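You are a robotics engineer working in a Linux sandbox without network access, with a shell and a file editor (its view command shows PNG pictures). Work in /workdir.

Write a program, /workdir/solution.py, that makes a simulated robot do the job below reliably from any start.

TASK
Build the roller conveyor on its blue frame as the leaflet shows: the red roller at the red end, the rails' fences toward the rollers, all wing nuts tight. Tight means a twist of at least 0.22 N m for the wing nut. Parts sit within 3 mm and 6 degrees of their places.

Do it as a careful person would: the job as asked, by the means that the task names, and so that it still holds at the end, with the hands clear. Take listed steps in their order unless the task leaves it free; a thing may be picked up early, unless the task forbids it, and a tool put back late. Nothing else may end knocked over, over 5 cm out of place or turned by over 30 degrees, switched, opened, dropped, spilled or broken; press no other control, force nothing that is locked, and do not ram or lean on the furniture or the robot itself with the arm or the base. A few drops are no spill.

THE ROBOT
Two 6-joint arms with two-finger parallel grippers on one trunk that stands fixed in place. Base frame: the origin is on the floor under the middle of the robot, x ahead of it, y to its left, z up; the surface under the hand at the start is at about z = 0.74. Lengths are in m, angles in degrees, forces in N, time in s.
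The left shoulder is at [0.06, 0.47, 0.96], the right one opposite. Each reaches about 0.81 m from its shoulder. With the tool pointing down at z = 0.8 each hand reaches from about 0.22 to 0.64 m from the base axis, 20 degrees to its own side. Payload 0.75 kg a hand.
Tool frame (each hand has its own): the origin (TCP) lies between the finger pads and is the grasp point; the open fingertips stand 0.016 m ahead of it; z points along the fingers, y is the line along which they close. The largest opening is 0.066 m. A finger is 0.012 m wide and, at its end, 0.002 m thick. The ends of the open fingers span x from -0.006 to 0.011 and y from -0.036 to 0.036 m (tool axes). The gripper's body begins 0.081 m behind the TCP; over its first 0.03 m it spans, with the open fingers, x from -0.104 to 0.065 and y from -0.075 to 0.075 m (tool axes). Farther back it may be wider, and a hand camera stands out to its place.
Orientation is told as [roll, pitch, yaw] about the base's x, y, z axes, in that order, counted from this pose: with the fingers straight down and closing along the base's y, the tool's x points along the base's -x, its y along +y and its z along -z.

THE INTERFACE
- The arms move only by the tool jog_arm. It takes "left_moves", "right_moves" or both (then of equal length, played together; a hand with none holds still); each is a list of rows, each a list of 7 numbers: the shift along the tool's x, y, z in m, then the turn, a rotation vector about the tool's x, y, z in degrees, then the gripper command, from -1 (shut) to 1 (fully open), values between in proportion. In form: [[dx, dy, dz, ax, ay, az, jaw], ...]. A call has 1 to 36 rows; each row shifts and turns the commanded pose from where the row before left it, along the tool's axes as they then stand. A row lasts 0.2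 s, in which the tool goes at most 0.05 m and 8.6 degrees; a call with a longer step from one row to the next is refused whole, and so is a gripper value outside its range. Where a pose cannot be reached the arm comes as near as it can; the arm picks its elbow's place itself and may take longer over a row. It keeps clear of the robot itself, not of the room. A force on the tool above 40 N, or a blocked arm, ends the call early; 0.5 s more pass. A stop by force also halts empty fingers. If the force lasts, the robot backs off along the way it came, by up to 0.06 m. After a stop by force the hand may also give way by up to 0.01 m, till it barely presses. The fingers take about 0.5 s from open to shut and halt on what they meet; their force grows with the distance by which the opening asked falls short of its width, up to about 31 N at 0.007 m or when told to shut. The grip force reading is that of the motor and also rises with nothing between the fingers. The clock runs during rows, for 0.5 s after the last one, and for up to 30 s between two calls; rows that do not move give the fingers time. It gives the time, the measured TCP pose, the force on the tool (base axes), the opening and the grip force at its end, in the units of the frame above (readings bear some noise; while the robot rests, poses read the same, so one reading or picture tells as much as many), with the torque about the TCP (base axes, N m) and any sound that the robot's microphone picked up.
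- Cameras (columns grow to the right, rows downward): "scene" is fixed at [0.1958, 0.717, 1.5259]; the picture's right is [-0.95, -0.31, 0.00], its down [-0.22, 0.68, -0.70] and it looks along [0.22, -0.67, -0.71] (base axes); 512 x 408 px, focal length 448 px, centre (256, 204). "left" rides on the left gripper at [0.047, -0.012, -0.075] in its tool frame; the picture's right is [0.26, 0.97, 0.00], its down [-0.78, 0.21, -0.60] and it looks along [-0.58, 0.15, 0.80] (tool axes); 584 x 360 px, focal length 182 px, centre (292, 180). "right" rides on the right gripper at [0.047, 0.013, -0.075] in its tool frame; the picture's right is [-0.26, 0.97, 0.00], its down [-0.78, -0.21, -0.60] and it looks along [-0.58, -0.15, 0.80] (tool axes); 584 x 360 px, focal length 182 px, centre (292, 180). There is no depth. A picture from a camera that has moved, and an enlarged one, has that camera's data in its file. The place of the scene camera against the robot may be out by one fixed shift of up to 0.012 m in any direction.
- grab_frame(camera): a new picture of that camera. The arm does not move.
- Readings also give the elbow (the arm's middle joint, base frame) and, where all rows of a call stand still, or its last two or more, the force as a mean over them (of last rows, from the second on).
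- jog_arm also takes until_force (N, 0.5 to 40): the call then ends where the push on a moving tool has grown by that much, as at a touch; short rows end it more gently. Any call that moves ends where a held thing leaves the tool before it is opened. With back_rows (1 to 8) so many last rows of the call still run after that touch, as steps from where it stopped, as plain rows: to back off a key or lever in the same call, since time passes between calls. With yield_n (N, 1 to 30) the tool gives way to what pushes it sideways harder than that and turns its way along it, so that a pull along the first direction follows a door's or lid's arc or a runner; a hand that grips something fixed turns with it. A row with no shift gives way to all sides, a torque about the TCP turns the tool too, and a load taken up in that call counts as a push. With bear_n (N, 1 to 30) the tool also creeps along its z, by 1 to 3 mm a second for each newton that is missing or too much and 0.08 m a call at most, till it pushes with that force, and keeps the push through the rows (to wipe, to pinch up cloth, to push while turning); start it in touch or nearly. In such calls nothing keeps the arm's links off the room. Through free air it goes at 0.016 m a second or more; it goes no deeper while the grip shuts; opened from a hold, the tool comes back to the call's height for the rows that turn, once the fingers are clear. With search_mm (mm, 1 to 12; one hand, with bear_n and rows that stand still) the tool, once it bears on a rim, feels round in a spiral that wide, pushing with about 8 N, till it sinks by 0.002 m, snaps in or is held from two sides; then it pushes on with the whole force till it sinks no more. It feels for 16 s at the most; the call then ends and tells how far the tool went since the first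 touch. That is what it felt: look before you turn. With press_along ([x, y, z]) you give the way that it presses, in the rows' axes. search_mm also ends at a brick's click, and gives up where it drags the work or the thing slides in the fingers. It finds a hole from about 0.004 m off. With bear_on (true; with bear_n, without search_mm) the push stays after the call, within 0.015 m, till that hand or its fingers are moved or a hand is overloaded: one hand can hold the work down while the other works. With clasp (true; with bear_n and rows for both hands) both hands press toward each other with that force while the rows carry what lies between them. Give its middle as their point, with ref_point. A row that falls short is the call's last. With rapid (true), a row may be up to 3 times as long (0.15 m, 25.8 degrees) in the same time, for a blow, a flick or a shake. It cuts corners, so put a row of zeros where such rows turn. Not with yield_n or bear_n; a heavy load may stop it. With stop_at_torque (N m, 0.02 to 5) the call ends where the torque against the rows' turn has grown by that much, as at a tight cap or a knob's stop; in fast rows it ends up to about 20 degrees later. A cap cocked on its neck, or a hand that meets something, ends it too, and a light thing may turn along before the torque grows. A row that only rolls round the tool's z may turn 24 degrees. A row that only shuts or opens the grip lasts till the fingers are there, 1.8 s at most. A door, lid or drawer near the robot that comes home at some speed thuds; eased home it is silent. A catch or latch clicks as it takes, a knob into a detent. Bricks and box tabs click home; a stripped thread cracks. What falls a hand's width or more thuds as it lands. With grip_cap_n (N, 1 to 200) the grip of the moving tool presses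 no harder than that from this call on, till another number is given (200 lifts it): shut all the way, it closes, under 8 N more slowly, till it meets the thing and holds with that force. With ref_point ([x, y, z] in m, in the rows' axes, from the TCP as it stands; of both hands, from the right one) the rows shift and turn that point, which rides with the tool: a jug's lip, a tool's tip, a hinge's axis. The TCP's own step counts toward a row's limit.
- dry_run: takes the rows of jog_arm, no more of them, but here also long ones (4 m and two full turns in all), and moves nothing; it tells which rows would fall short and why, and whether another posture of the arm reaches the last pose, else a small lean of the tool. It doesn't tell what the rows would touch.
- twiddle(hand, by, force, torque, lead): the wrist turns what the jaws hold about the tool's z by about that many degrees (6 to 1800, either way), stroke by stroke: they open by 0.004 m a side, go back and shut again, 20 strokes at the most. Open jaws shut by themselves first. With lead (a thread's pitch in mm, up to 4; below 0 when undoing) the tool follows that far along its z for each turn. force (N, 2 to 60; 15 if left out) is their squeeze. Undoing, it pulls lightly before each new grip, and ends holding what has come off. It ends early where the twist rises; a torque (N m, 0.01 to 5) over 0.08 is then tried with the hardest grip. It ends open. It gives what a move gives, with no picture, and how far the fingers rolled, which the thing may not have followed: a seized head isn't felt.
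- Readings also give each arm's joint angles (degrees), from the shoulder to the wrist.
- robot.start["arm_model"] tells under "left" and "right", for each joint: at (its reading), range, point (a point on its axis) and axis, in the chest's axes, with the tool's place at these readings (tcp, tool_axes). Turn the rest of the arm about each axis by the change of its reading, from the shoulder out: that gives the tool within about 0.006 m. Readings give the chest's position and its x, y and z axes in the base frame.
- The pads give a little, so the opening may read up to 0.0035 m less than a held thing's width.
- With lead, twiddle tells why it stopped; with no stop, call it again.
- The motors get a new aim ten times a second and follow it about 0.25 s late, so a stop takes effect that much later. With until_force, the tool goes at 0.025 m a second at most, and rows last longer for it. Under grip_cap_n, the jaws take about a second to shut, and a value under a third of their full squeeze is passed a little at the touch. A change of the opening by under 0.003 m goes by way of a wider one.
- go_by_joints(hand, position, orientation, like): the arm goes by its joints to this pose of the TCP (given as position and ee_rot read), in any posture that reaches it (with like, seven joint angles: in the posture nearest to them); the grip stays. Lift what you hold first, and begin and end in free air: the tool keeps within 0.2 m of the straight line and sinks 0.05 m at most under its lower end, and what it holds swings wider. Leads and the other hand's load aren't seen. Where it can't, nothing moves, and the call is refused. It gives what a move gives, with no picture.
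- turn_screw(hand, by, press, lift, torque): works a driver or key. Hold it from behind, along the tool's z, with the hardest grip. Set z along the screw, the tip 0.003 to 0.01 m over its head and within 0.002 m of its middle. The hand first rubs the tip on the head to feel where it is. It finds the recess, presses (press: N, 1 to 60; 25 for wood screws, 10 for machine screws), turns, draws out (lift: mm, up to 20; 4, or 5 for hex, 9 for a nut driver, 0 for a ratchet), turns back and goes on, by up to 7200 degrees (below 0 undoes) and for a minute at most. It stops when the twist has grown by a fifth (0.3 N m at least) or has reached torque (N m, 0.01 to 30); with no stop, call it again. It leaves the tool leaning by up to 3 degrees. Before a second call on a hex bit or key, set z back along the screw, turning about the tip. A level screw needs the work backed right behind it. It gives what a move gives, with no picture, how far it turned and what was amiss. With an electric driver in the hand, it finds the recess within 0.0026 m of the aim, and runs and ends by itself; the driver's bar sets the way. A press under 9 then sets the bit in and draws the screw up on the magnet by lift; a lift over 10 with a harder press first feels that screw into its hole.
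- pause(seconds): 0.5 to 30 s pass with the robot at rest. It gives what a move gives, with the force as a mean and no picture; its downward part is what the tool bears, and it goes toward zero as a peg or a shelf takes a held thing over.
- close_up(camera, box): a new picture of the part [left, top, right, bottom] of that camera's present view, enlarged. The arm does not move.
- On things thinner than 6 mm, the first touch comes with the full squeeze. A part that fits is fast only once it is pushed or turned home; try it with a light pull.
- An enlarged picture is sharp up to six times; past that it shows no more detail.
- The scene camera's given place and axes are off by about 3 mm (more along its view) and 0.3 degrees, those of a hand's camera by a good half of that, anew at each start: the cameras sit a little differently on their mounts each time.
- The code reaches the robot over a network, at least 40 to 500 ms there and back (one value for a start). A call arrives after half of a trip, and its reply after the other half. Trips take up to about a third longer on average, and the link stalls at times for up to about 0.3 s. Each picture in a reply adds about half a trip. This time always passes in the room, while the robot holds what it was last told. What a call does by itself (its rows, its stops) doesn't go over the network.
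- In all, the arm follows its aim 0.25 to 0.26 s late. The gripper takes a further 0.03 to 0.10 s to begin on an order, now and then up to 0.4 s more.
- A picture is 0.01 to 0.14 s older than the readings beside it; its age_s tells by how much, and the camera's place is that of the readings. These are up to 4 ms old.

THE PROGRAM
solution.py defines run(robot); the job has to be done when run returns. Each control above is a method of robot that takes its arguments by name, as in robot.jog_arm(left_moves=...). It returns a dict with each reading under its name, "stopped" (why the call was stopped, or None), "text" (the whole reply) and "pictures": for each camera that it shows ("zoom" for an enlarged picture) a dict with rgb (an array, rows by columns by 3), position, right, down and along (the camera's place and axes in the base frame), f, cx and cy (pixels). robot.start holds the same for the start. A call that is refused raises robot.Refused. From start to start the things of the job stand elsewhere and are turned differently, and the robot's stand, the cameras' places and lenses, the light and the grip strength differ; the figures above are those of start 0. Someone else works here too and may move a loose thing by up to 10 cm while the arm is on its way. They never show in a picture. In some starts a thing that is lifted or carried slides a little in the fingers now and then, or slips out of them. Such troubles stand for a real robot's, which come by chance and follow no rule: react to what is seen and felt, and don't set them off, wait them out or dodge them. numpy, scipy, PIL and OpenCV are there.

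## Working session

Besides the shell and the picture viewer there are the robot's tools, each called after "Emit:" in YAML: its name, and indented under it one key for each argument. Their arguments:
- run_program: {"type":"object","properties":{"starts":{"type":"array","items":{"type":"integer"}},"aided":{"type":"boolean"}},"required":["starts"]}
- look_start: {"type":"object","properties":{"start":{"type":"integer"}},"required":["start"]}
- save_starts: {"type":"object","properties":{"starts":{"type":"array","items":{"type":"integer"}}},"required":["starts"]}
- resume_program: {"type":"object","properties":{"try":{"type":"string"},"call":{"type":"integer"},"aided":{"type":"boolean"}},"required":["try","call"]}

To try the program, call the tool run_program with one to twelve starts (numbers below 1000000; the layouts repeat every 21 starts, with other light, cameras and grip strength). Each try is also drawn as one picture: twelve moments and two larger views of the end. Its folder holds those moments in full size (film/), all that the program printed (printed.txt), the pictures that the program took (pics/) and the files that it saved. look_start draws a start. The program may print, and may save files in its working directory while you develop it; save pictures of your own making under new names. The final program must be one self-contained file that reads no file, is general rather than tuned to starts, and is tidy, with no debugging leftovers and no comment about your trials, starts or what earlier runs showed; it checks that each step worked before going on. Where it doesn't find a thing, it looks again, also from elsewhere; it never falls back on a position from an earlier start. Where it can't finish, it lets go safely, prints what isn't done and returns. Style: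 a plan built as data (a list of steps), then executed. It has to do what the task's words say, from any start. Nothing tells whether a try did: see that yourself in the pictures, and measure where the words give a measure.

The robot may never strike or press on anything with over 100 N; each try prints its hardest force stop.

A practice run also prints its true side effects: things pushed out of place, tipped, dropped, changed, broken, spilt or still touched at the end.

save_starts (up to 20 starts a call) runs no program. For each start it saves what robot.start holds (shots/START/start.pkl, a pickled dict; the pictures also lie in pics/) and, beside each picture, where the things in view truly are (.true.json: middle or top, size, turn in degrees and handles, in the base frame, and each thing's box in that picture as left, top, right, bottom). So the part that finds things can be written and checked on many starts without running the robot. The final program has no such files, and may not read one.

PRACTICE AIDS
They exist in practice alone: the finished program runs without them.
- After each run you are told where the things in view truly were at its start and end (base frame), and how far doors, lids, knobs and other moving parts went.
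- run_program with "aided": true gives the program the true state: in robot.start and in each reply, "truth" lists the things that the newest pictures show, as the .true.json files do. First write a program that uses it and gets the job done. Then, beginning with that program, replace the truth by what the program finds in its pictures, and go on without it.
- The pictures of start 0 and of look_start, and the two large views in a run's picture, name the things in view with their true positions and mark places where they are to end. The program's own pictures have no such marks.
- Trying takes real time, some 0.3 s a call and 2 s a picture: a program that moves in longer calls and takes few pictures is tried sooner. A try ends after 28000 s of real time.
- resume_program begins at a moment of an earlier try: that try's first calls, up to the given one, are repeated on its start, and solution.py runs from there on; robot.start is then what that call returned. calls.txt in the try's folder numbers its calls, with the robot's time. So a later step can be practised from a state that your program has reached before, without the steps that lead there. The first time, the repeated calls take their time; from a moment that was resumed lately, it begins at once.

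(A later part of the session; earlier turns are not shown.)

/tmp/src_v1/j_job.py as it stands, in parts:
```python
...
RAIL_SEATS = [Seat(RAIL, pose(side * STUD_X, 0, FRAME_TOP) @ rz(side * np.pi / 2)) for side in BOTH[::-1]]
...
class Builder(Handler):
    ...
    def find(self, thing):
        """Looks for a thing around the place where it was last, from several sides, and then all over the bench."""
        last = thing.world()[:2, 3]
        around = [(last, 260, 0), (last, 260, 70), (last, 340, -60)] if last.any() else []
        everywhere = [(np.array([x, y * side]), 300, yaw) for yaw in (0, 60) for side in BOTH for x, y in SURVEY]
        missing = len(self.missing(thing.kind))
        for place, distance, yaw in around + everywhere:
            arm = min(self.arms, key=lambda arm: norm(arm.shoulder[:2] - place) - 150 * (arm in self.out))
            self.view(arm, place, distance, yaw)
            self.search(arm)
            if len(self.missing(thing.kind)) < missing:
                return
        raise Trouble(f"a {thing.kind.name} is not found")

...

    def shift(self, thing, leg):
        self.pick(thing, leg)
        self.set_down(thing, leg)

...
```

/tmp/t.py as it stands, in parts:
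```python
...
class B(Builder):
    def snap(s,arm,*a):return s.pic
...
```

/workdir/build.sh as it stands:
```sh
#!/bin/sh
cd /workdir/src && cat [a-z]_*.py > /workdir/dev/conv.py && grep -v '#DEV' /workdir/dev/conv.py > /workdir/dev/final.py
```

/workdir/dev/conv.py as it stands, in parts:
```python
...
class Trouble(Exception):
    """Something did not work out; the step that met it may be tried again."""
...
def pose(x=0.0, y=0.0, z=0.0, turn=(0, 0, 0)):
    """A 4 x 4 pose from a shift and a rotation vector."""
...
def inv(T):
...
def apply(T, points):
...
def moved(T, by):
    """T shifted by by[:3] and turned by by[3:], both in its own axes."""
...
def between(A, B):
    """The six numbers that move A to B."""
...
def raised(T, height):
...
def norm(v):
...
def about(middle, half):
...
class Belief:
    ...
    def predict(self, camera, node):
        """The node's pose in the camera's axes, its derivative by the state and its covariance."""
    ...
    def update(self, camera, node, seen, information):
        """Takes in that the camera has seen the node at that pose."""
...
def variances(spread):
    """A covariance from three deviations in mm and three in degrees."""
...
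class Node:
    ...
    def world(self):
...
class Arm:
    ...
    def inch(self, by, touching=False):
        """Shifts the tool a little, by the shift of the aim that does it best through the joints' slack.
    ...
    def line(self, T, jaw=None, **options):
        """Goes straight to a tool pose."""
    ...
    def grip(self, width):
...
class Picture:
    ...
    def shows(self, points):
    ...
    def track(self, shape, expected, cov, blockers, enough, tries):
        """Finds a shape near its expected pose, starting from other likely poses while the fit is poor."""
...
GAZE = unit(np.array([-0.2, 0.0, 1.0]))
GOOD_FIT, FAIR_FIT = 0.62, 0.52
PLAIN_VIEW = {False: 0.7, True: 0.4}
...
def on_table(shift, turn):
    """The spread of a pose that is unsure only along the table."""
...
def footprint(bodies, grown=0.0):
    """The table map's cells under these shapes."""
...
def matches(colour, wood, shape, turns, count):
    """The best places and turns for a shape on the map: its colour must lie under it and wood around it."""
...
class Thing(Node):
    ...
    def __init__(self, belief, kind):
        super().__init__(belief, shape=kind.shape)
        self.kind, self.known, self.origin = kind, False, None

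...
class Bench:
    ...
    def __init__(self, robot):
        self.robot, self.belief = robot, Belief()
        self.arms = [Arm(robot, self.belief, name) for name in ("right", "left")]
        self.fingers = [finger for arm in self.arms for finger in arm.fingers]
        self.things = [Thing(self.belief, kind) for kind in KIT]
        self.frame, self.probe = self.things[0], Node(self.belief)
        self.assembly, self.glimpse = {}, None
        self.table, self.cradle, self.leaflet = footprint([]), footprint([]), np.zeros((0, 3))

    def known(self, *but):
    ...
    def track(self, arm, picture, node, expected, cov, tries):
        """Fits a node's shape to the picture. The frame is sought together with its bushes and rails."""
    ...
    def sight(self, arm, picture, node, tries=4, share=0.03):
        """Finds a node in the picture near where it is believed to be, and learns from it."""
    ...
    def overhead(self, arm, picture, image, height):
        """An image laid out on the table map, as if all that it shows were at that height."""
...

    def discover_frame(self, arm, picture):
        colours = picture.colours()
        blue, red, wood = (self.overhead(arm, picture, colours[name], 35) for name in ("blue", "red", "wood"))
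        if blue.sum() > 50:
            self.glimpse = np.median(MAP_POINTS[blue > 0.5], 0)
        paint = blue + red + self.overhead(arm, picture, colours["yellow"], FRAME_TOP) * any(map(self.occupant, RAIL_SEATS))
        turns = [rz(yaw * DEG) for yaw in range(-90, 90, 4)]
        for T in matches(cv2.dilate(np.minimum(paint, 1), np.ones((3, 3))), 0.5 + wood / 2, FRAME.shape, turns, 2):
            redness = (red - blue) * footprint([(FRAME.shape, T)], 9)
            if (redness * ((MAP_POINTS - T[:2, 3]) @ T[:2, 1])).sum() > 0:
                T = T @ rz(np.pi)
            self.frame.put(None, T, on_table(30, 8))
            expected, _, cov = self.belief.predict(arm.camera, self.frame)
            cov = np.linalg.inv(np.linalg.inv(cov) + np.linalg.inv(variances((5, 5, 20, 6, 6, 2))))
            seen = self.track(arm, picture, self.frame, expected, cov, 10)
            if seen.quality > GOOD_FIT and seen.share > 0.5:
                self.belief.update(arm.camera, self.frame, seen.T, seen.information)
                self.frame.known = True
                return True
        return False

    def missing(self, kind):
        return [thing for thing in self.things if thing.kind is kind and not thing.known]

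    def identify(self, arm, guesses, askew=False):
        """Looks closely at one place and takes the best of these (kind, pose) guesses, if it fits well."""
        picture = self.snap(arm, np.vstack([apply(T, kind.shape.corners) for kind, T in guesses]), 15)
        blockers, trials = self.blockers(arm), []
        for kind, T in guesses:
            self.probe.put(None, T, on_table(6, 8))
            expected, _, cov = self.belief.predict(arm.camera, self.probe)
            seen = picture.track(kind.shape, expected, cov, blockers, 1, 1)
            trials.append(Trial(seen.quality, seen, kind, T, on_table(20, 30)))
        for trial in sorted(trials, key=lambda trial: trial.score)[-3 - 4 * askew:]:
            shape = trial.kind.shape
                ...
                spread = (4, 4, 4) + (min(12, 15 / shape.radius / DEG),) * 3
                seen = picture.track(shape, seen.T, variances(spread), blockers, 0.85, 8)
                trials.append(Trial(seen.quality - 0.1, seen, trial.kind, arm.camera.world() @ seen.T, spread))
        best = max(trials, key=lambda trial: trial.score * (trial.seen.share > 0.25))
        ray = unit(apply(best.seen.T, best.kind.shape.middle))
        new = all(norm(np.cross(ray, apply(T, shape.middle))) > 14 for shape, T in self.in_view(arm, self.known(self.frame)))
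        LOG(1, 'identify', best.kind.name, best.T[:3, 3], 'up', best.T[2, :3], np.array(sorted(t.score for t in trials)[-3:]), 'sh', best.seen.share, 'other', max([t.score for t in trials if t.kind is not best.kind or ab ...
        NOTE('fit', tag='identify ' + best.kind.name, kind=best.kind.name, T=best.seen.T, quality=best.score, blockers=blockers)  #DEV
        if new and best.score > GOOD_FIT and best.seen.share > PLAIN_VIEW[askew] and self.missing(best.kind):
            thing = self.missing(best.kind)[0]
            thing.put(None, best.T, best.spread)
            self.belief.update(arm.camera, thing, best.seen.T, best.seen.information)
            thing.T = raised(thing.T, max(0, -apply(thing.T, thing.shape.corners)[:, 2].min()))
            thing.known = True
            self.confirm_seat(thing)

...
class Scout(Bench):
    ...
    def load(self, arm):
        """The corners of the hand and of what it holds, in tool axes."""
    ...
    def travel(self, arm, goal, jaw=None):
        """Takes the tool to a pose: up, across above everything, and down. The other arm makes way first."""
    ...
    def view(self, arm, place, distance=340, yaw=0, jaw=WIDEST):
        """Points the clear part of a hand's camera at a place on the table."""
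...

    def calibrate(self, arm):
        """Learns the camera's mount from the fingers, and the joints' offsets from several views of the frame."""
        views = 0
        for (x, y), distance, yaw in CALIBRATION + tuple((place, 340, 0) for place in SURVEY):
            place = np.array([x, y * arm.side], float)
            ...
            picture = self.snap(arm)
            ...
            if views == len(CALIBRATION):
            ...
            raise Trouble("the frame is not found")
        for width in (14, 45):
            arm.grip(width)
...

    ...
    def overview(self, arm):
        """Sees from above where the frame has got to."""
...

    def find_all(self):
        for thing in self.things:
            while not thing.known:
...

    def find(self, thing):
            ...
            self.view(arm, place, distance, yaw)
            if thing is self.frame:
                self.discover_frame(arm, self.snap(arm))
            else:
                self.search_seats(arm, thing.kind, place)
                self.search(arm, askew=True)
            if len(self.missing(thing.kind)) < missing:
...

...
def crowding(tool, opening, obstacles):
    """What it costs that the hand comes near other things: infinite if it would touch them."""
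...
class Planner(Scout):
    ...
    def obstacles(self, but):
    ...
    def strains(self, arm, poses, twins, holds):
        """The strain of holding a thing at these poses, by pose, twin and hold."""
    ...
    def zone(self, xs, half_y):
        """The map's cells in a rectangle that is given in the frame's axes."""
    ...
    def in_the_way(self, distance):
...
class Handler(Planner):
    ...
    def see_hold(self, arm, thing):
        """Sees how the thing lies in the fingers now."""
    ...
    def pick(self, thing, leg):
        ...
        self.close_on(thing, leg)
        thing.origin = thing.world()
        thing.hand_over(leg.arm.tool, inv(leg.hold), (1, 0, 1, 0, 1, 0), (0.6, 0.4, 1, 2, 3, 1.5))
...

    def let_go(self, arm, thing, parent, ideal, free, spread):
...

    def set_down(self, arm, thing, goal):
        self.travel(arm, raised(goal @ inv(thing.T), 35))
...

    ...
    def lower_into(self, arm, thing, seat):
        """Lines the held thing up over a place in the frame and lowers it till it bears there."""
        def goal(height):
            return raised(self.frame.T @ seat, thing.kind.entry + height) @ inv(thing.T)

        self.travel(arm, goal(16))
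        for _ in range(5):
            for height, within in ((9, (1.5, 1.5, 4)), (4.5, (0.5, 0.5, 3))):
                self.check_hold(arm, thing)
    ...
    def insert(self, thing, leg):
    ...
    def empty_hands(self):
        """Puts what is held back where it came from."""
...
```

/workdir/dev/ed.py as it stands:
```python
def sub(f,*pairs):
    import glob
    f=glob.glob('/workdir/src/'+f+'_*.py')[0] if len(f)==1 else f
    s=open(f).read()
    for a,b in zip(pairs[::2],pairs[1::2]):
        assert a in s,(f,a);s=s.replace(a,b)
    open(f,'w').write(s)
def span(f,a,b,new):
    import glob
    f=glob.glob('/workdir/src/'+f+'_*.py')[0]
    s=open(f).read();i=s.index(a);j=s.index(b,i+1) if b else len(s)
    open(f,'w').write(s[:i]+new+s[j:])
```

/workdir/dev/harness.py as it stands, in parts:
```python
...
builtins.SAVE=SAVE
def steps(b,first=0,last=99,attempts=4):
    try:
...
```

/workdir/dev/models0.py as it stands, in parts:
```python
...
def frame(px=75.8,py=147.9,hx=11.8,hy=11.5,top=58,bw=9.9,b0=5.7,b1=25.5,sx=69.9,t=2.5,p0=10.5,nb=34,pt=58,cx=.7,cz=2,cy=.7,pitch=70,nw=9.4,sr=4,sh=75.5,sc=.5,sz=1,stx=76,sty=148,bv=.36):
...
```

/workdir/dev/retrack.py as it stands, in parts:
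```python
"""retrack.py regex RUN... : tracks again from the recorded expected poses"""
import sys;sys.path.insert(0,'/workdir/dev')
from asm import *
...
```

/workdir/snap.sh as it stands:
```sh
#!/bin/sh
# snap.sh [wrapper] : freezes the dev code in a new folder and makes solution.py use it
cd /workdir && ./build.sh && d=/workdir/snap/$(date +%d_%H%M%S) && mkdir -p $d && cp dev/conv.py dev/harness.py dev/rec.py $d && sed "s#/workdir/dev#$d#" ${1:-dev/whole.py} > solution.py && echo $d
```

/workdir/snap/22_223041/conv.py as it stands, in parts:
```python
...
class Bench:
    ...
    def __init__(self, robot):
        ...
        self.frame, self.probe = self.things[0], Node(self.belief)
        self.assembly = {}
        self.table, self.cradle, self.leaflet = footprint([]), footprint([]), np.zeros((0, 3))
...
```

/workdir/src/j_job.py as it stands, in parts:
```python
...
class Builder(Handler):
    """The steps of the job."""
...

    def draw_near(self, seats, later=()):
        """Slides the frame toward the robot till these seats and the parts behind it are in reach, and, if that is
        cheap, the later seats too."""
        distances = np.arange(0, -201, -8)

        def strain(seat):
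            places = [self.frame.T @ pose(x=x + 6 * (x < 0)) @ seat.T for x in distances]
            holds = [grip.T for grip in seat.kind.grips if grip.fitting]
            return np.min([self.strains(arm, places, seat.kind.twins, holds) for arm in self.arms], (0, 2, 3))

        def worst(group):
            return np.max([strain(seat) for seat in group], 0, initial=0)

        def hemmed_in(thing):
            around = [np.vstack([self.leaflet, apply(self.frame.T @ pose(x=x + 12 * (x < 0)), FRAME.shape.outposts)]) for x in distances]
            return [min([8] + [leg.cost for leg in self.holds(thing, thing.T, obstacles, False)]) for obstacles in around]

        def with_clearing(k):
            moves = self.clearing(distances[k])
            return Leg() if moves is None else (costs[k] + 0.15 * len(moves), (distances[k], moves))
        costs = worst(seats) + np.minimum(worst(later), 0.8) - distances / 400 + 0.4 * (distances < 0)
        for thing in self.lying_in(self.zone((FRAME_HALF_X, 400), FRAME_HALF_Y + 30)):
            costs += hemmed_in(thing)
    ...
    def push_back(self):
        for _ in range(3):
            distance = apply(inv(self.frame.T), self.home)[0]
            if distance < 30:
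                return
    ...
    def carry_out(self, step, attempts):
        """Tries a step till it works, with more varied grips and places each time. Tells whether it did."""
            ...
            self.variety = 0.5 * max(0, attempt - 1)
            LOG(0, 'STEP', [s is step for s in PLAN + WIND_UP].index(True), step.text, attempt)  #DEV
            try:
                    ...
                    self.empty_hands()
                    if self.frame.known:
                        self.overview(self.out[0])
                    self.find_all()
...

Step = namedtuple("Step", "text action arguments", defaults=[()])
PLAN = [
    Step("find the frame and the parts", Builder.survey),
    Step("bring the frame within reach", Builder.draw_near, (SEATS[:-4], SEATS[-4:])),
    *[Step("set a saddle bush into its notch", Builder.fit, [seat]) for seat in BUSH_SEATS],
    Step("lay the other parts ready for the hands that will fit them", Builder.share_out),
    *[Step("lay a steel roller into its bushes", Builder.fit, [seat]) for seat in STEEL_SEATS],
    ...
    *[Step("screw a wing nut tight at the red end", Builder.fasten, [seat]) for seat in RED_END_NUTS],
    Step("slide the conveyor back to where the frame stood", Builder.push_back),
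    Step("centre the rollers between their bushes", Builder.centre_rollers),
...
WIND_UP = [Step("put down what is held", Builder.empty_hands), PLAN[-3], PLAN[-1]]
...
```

```bash
cd /workdir && export OMP_NUM_THREADS=1 OPENBLAS_NUM_THREADS=1; cat > /tmp/e.py <<'E'
import sys;sys.path.insert(0,'/workdir/dev')
from ed import *
sub('f','GOOD_FIT, FAIR_FIT = 0.62, 0.52','SURE_FIT, GOOD_FIT, FAIR_FIT = 0.75, 0.63, 0.52',
'        self.assembly, self.glimpse = {}, None','        self.assembly = {}',
'np.vstack([apply(T, kind.shape.corners) for kind, T in guesses]), 15)','np.vstack([apply(T, kind.shape.outposts) for kind, T in guesses]), 15)',
'''        if new and best.score > GOOD_FIT and best.seen.share > PLAIN_VIEW[askew] and self.missing(best.kind):
''','''        score, share = (SURE_FIT, PLAIN_VIEW[False]) if best.kind is RAIL else (GOOD_FIT, PLAIN_VIEW[askew])
        if new and best.score > score and best.seen.share > share and self.missing(best.kind):
''')
span('f','    def discover_frame','    def missing','''    def discover_frame(self, arm):
        """Seeks the frame in a new picture. If that fails, it returns where on the table any blue shows."""
        picture, last = self.snap(arm), self.frame.T
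        colours = picture.colours()
        blue, red, wood = (self.overhead(arm, picture, colours[name], 35) for name in ("blue", "red", "wood"))
        paint = blue + red + self.overhead(arm, picture, colours["yellow"], FRAME_TOP) * any(map(self.occupant, RAIL_SEATS))
        turns = [rz(yaw * DEG) for yaw in range(-90, 90, 4)]
        for T in matches(cv2.dilate(np.minimum(paint, 1), np.ones((3, 3))), 0.5 + wood / 2, FRAME.shape, turns, 2):
            redness = (red - blue) * footprint([(FRAME.shape, T)], 9)
            if (redness * ((MAP_POINTS - T[:2, 3]) @ T[:2, 1])).sum() > 0:
                T = T @ rz(np.pi)
            self.frame.put(None, T, on_table(30, 8))
            expected, _, cov = self.belief.predict(arm.camera, self.frame)
            cov = np.linalg.inv(np.linalg.inv(cov) + np.linalg.inv(variances((5, 5, 20, 6, 6, 2))))
            seen = self.track(arm, picture, self.frame, expected, cov, 10)
            if seen.quality > GOOD_FIT and seen.share > 0.5:
                self.belief.update(arm.camera, self.frame, seen.T, seen.information)
                self.frame.known = True
                return None
        self.frame.put(None, last, on_table(10, 3))
        return np.median(MAP_POINTS[blue > 0.5], 0) if (blue > 0.5).sum() > 50 else None

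''')
span('g','    def calibrate','        for width in (14','''    def seek_frame(self, arm, place, distance, yaw):
        """Looks for the frame at a place and, failing that, straight at any blue that showed from there."""
        self.view(arm, place, distance, yaw)
        glimpse = self.discover_frame(arm)
        if glimpse is not None:
            self.view(arm, glimpse, distance, yaw)
            self.discover_frame(arm)
        return self.frame.known

    def calibrate(self, arm):
        """Learns the camera's mount from the fingers, and the joints' offsets from several views of the frame."""
        views = 0
        for (x, y), distance, yaw in CALIBRATION + tuple((place, 340, 0) for place in SURVEY):
            place = np.array([x, y * arm.side], float)
            if self.frame.known:
                self.view(arm, (place + 2 * self.frame.T[:2, 3]) / 3, distance, yaw)
                views += self.sight(arm, self.snap(arm), self.frame, 12, 0.3)
            else:
                views += self.seek_frame(arm, place, distance, yaw)
            if views == len(CALIBRATION):
                break
        else:
            self.frame.known = False
            raise Trouble("the frame is not found")
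''')
sub('g','''            self.view(arm, place, distance, yaw)
            if thing is self.frame:
                self.discover_frame(arm, self.snap(arm))
            else:
''','''            if thing is self.frame:
                self.seek_frame(arm, place, distance + 40, yaw)
            else:
                self.view(arm, place, distance, yaw)
''')
sub('f','self.kind, self.known, self.origin = kind, False, None','self.kind, self.known = kind, False\n        self.origin = self.hold = None')
sub('i','thing.origin = thing.world()','thing.origin, thing.hold = thing.world(), leg.hold')
span('i','    def set_down','    def shift','''    def workable(self, arm, thing, tool):
        return np.isfinite(arm.strain(tool) + crowding(tool, arm.opening, self.obstacles(thing)))

    def landing(self, arm, thing, goal):
        """The tool's pose for setting a thing down. If it has turned in the fingers, the hand makes up for as much of
        that as it has room for."""
        for share in (1, 0.7, 0.4, 0):
            tool = goal @ moved(thing.hold, share * between(thing.hold, inv(thing.T)))
            x, y, _ = apply(goal, thing.shape.middle) - apply(tool @ thing.T, thing.shape.middle)
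            tool = pose(x, y, apply(goal, thing.shape.corners)[:, 2].min() - apply(tool, self.load(arm))[:, 2].min()) @ tool
            if self.workable(arm, thing, raised(tool, 1)):
                break
        return tool

    def set_down(self, arm, thing, goal):
        self.travel(arm, raised(self.landing(arm, thing, goal), 35))
        self.see_hold(arm, thing)
        tool = self.landing(arm, thing, goal)
        arm.line(raised(tool, 3))
        arm.inch(UP * (tool[2, 3] - arm.tool.world()[2, 3] - 2.5), touching=True)
        self.let_go(arm, thing, None, goal, (1, 1, 0, 0, 0, 1), on_table(1.5, 2))

''')
sub('i','''        def goal(height):
            return raised(self.frame.T @ seat, thing.kind.entry + height) @ inv(thing.T)
''','''        def goal(height):
            tool = self.frame.T @ seat @ inv(thing.T)
            if norm(between(thing.hold, inv(thing.T))[3:5]) > 10 * DEG and not self.workable(arm, thing, tool):
                raise Trouble(f"the {thing.kind.name} has turned too far in the fingers")
            return raised(tool, thing.kind.entry + height)
''')
span('j','    def draw_near','        def worst','''    def draw_near(self, seats, later=()):
        """Slides the frame toward the robot till these seats and the parts around it are in reach, and, if that is
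        cheap, the later seats too."""
        distances = 8 * np.arange(-25, max(0, self.way_back() // 8) + 1)

        def strain(seat):
            places = [self.frame.T @ pose(x=x + 6 * (x != 0)) @ seat.T for x in distances]
            holds = [grip.T for grip in seat.kind.grips if grip.fitting]
            return np.min([self.strains(arm, places, seat.kind.twins, holds) for arm in self.arms], (0, 2, 3))

''')
span('j','        def hemmed_in','        def with_clearing','''        def hemmed_in(thing):
            def ease(*around):
                return min([8] + [leg.cost for leg in self.holds(thing, thing.T, np.vstack([TRUNK, self.leaflet, *around]), False)])
            body = np.vstack([apply(part.world(), part.shape.outposts) for part in self.known() if self.frame in (part, part.parent)])
            nearer, free = 12 if thing.T[0, 3] > self.frame.T[0, 3] else -6, ease()
            return [0 if thing in self.in_the_way(x) else ease(body + self.frame.T[:3, 0] * (x + nearer * (x != 0))) - free for x in distances]

''')
sub('j','- distances / 400 + 0.4 * (distances < 0)','+ abs(distances) / 400 + 0.4 * (distances != 0)',
'self.zone((FRAME_HALF_X, 400), FRAME_HALF_Y + 30)','self.zone(about(0, 400), FRAME_HALF_Y + 30)',
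'''            distance = apply(inv(self.frame.T), self.home)[0]
''','''            distance = self.way_back()
''',
'''    def draw_near(''','''    def way_back(self):
        return apply(inv(self.frame.T), self.home)[0]

    def draw_near(''',
'''                    if self.frame.known:
                        self.overview''','''                    if self.home is not None:
                        self.overview''')
span('j','    Step("slide the conveyor back',None,'''    Step("slide the conveyor back to where the frame stood", Builder.push_back, always=True),
    Step("centre the rollers between their bushes", Builder.centre_rollers),
    Step("take the hands away", Builder.stand_clear, always=True),
]
ATTEMPTS = 8


def run(robot):
    builder, undone = Builder(robot), []
    for step in PLAN:
        possible = step.always or all(failed.always for failed in undone)
        if not (possible and builder.carry_out(step, ATTEMPTS)):
            undone.append(step)
    print("Not done: " + "; ".join(step.text for step in undone) + "." if undone else "The conveyor is built.")
''')
sub('j','Step = namedtuple("Step", "text action arguments", defaults=[()])','# always: the step tidies up, so it is taken even if the building has failed, and nothing else depends on it.\nStep = namedtuple("Step", "text action arguments always", defaults=[(), False])',
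'PLAN + WIND_UP','PLAN')
E
python /tmp/e.py; sed -n '/def stand_clear/,$p' src/j_job.py
```

```text
    def stand_clear(self):
        for arm in self.out:
            self.withdraw(arm)

    def carry_out(self, step, attempts):
        """Tries a step till it works, with more varied grips and places each time. Tells whether it did."""
        for attempt in range(attempts):
            self.variety = 0.5 * max(0, attempt - 1)
            LOG(0, 'STEP', [s is step for s in PLAN].index(True), step.text, attempt)  #DEV
            try:
                if attempt:
                    self.empty_hands()
                    if self.home is not None:
                        self.overview(self.out[0])
                    self.find_all()
                step.action(self, *step.arguments)
                SAVE(self, [s is step for s in PLAN].index(True))  #DEV
                return True
            except (Trouble, self.robot.Refused) as trouble:
                print(f"Trying to {step.text}: {trouble}.")
                LOG(0, 'TROUBLE', trouble)  #DEV
        return False


# always: the step tidies up, so it is taken even if the building has failed, and nothing else depends on it.
Step = namedtuple("Step", "text action arguments always", defaults=[(), False])
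PLAN = [
    Step("find the frame and the parts", Builder.survey),
    Step("bring the frame within reach", Builder.draw_near, (SEATS[:-4], SEATS[-4:])),
    *[Step("set a saddle bush into its notch", Builder.fit, [seat]) for seat in BUSH_SEATS],
    Step("lay the other parts ready for the hands that will fit them", Builder.share_out),
    *[Step("lay a steel roller into its bushes", Builder.fit, [seat]) for seat in STEEL_SEATS],
    Step("lay the red roller in at the red end", Builder.fit, [RED_SEAT]),
    *[Step("put a guide rail over its studs", Builder.fit, [seat]) for seat in RAIL_SEATS],
    Step("bring the blue end within reach", Builder.draw_near, [BLUE_END_NUTS]),
    *[Step("screw a wing nut tight at the blue end", Builder.fasten, [seat]) for seat in BLUE_END_NUTS],
    Step("bring the red end within reach", Builder.draw_near, [RED_END_NUTS]),
    *[Step("screw a wing nut tight at the red end", Builder.fasten, [seat]) for seat in RED_END_NUTS],
    Step("slide the conveyor back to where the frame stood", Builder.push_back, always=True),
    Step("centre the rollers between their bushes", Builder.centre_rollers),
    Step("take the hands away", Builder.stand_clear, always=True),
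]
ATTEMPTS = 8


def run(robot):
    builder, undone = Builder(robot), []
    for step in PLAN:
        possible = step.always or all(failed.always for failed in undone)
        if not (possible and builder.carry_out(step, ATTEMPTS)):
            undone.append(step)
    print("Not done: " + "; ".join(step.text for step in undone) + "." if undone else "The conveyor is built.")
```

```bash
cd /workdir && export OMP_NUM_THREADS=1 OPENBLAS_NUM_THREADS=1; cat > /tmp/e.py <<'E'
import sys;sys.path.insert(0,'/workdir/dev')
from ed import *
sub('j','''                if attempt:
                    self.empty_hands()
                    if self.home is not None:
                        self.overview(self.out[0])
                    self.find_all()
''','''                self.empty_hands()
                if attempt and self.home is not None:
                    self.overview(self.out[0])
                    self.find_all([self.frame] if step.always else self.things)
''','''        return apply(inv(self.frame.T), self.home)[0]
''','''        return 0 if self.home is None else apply(inv(self.frame.T), self.home)[0]
''')
sub('g','''    def find_all(self):
        for thing in self.things:''','''    def find_all(self, things):
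        for thing in things:''','        self.find_all()\n','        self.find_all(self.things)\n')
E
python /tmp/e.py; ./build.sh; (python dev/dry.py 0 1 2 3 4 5 6 7 8 9 > /tmp/d1.txt 2>&1 &  python dev/dry.py 10 11 12 13 14 15 16 17 18 19 > /tmp/d2.txt 2>&1; wait); cat /tmp/d1.txt /tmp/d2.txt | sed -E 's/ bu[LR][0-9/]+//g' | cut -c1-400
```

```text
0 17s  raL0* raL0* <-64 c0.0/0 c0.1/0>**** nuR5* nuL5* nuR5* nuL5* roL0/10 roL0 roL0 roL15/18 raL15 raL0 nuL0 nuL0 <-80 c0.4/0 c0.4/0> nuR0 nuR0 <129 c0.7/10 c0.3/0> ctr[0.5, 0.5, 0.1, 0.0]
1 21s  raL0* <-72 c0.1/0 c0.1/0>***!* nuR15* nuL10* nuR15* nuL10* roL5/7 roL0 roL0 roL15/18 raL15 raL0 nuL0 nuL0 <-96 c0.5/5 c0.4/0> nuR0 nuR0 <153 c1.0/20 c0.3/0> ctr[0.8, 0.4, 0.1, 0.0]
2 22s  raL0* raL10* <-120 c0.0/0 c0.0/0>*!*** nuR5* nuL0* nuR5* nuL0* roL0 roL0 roL0 roL5/11 raL0 raL10 <-40 c0.4/0 c0.4/0> nuL0 nuL0 nuR0 nuR0 <145 c0.9/15 c0.3/0> ctr[0.7, 0.3, 0.0, 0.0]
3 22s  raL0* raL10* <-120 c0.0/0 c0.0/0>**** nuR5* nuL5* nuR15* nuL0* roL0 roL0 roL0 roL10/14 raL5 raL10 <-32 c0.4/0 c0.4/0> nuL0 nuL0 nuR0 nuR0 <137 c0.9/10 c0.3/0> ctr[0.7, 0.6, 0.1, 0.0]
4 14s  raL0* raL0* <-88 c0.2/5 c0.1/0>***** nuR20* nuL5* nuR25* nuL0* roL0/5 roL0 roL5/0 roL10/14 raL10 raL0 nuL0 nuL0 <-80 c0.5/5 c0.3/0> nuR0 nuR0 <153 c1.2/20 c0.3/0> ctr[1.1, 0.4, 0.1, 0.0]
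5 26s  raR0* <-80 c0.0/0 c0.0/0>* nuR5* nuL5* nuR20* nuL5* roL10/14* roR18/15* roL15/21 roL5/16 roL7/5 roR0 raR20 raR0 <-40 c0.4/0 c0.4/0> nuL0 nuL10* nuL0 nuR0 nuR0 <105 c0.3/0 c0.5/5> ctr[0.1, 0.6, 1.3, 0.3]
6 25s  raR0* <-56 c0.0/0 c0.0/0>* nuR5* nuL5* nuR5* nuL5* roL10/14* roR18/15* roL20/25 roL5/16 roL10/5 roR0 raR25 raR0 <-64 c0.4/0 c0.4/0> nuL0 nuL0 nuR0 nuR0 <105 c0.3/0 c0.4/5> ctr[0.0, 0.3, 0.9, 0.2]
7 16s  raL0* raR0* <-120 c0.0/0 c0.0/0>**!* nuR5* nuL0* nuR5* nuL0* roL5* roR7/5* roL5/16 roL0/5 roL5/0 roR0 raR15 raL0 nuL0 nuL0 nuR0 nuR0 <105 c0.4/0 c0.4/0> ctr[0.0, 0.4, 0.7, 0.1]
8 33s ****** nuR0* nuR10* roL0 roL0 roL0 roL0/5 raL5 raL0 nuL0 nuL0 <-160 c1.6/20 c0.3/0> nuR0 nuR15* nuR0 <145 c1.7/25 c0.3/0> ctr[0.0, 0.0, 0.0, 0.0]
9 32s  raR0* <-48 c0.0/0 c0.0/0>* nuR10* nuL5* nuR15* nuL10* roL10/14* roR16/15* roL25/29 roL10/18 roL5/7 roR0 raR20 raR0 <-72 c0.4/0 c0.4/0> nuL0 nuL0 nuR0 nuR0 <105 c0.3/0 c0.4/5> ctr[0.0, 0.3, 1.1, 0.2]
10 11s  raL5* raR0* <-120 c0.0/0 c0.0/0>!* nuR10* nuL5* nuR15* nuL0* roL5/11* roR7/5* roL10/18 roL0/10 roL0 roR0 raR10 raL5 nuL0 nuL0 nuR0 nuR0 <105 c0.3/0 c0.5/5> ctr[0.0, 0.3, 1.1, 0.2]
11 26s  raL5* raL5* <-120 c0.0/0 c0.0/0>*** nuR5* nuL0* nuR5* nuL0* roL0/5 roL0 roL0 roL10/14 raL5 raL5 nuL0 nuL0 nuR0 nuR0 <105 c0.6/10 c0.3/0> ctr[0.4, 0.6, 0.1, 0.0]
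12 21s  raR0* raL20* <-120 c0.0/0 c0.1/5>* nuR5* nuL5* nuR5* nuL5* roL10/14* roR18/15* roL15/21 roL11/14 roL18/10 roR0 raR20 raL10 <-48 c0.4/0 c0.4/0> nuL0 nuL0 nuR0 nuR0 <153 c0.4/5 c1.1/20> ctr[0.2, 1.1, 2.4, 0.6]
13 30s  raR0* <-64 c0.0/0 c0.0/0>!** nuR25* nuR15* nuL5* roL15/18* roR14/10* roL25/29 roL10/18 roL5/7 roR0 raR20 raR0 <-72 c0.4/0 c0.4/0> nuL0 nuL0 nuR0 nuR0 <121 c0.3/0 c0.6/10> ctr[0.0, 0.3, 1.3, 0.3]
14 17s  raL0* raR0* <-120 c0.0/0 c0.0/0> nuR0* nuL0* nuR0* nuL0* roL5/7* roR7/5* roL10/18 roL0/5 roL7/5 roR0 raR0 raL0 nuL0 nuL0 nuR0 nuR0 <105 c0.4/0 c0.4/0> ctr[0.0, 0.3, 0.7, 0.1]
15 18s * raR0* raL0* <-120 c0.0/0 c0.0/0>* nuR0* nuL0* nuR10* nuL5* roL5/7* roR11/5* roL10/18 roL0/5 roL10/0 roR0 raR15 raL5 nuL0 nuL0 nuR0 nuR0 <105 c0.3/0 c0.4/5> ctr[0.0, 0.6, 0.9, 0.2]
16 13s  raL0* <-48 c0.2/5 c0.1/0>**** nuR0* nuL10* nuR0* nuL10* roL0/5 roL0 roL0 roL10/14 raL10 raL0 nuL0 nuL0 <-120 c0.7/10 c0.3/0> nuR0 nuR0 <153 c1.2/20 c0.3/0> ctr[0.9, 0.2, 0.0, 0.0]
17 21s  raL0* <-72 c0.3/10 c0.1/0>***** nuR10* nuL5* nuR20* nuL0* roL0/5 roL0 roL0 roL10/14 raL10 raL0 nuL0 nuL0 <-96 c0.6/10 c0.3/0> nuR0 nuR0 <153 c1.4/20 c0.3/0> ctr[1.1, 0.2, 0.0, 0.0]
18 30s * raL0* raL0* <-120 c0.0/0 c0.0/0>*** nuR5* nuL0* nuR20* nuL0* roL0 roL0 roL10/0 roL5/11 raL0 raL0 nuL0 nuL0 nuR0 nuR0 <105 c0.9/15 c0.3/0> ctr[0.7, 0.3, 0.0, 0.0]
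19 48s  nuR10* raL0* raL20* <-120 c0.0/0 c0.0/0>*** nuR15* nuL5* nuR20* nuL5* roL5/16 roL0/5 roL10/0 roL20/25 raL20 raR10 nuL0 nuL0 nuR0 nuR0 <105 c0.7/10 c0.4/5> ctr[0.7, 2.5, 0.9, 0.2]
```

```bash
cd /workdir && sed -i 's/def steps(b,first=0,last=99,attempts=4)/def steps(b,first=0,last=99,attempts=6)/' dev/harness.py && ./snap.sh && df -h . | tail -1 && du -sh runs
```

```text
/workdir/snap/22_234442
/dev/vda        252G   15G   67G  19% /
14G	runs
```

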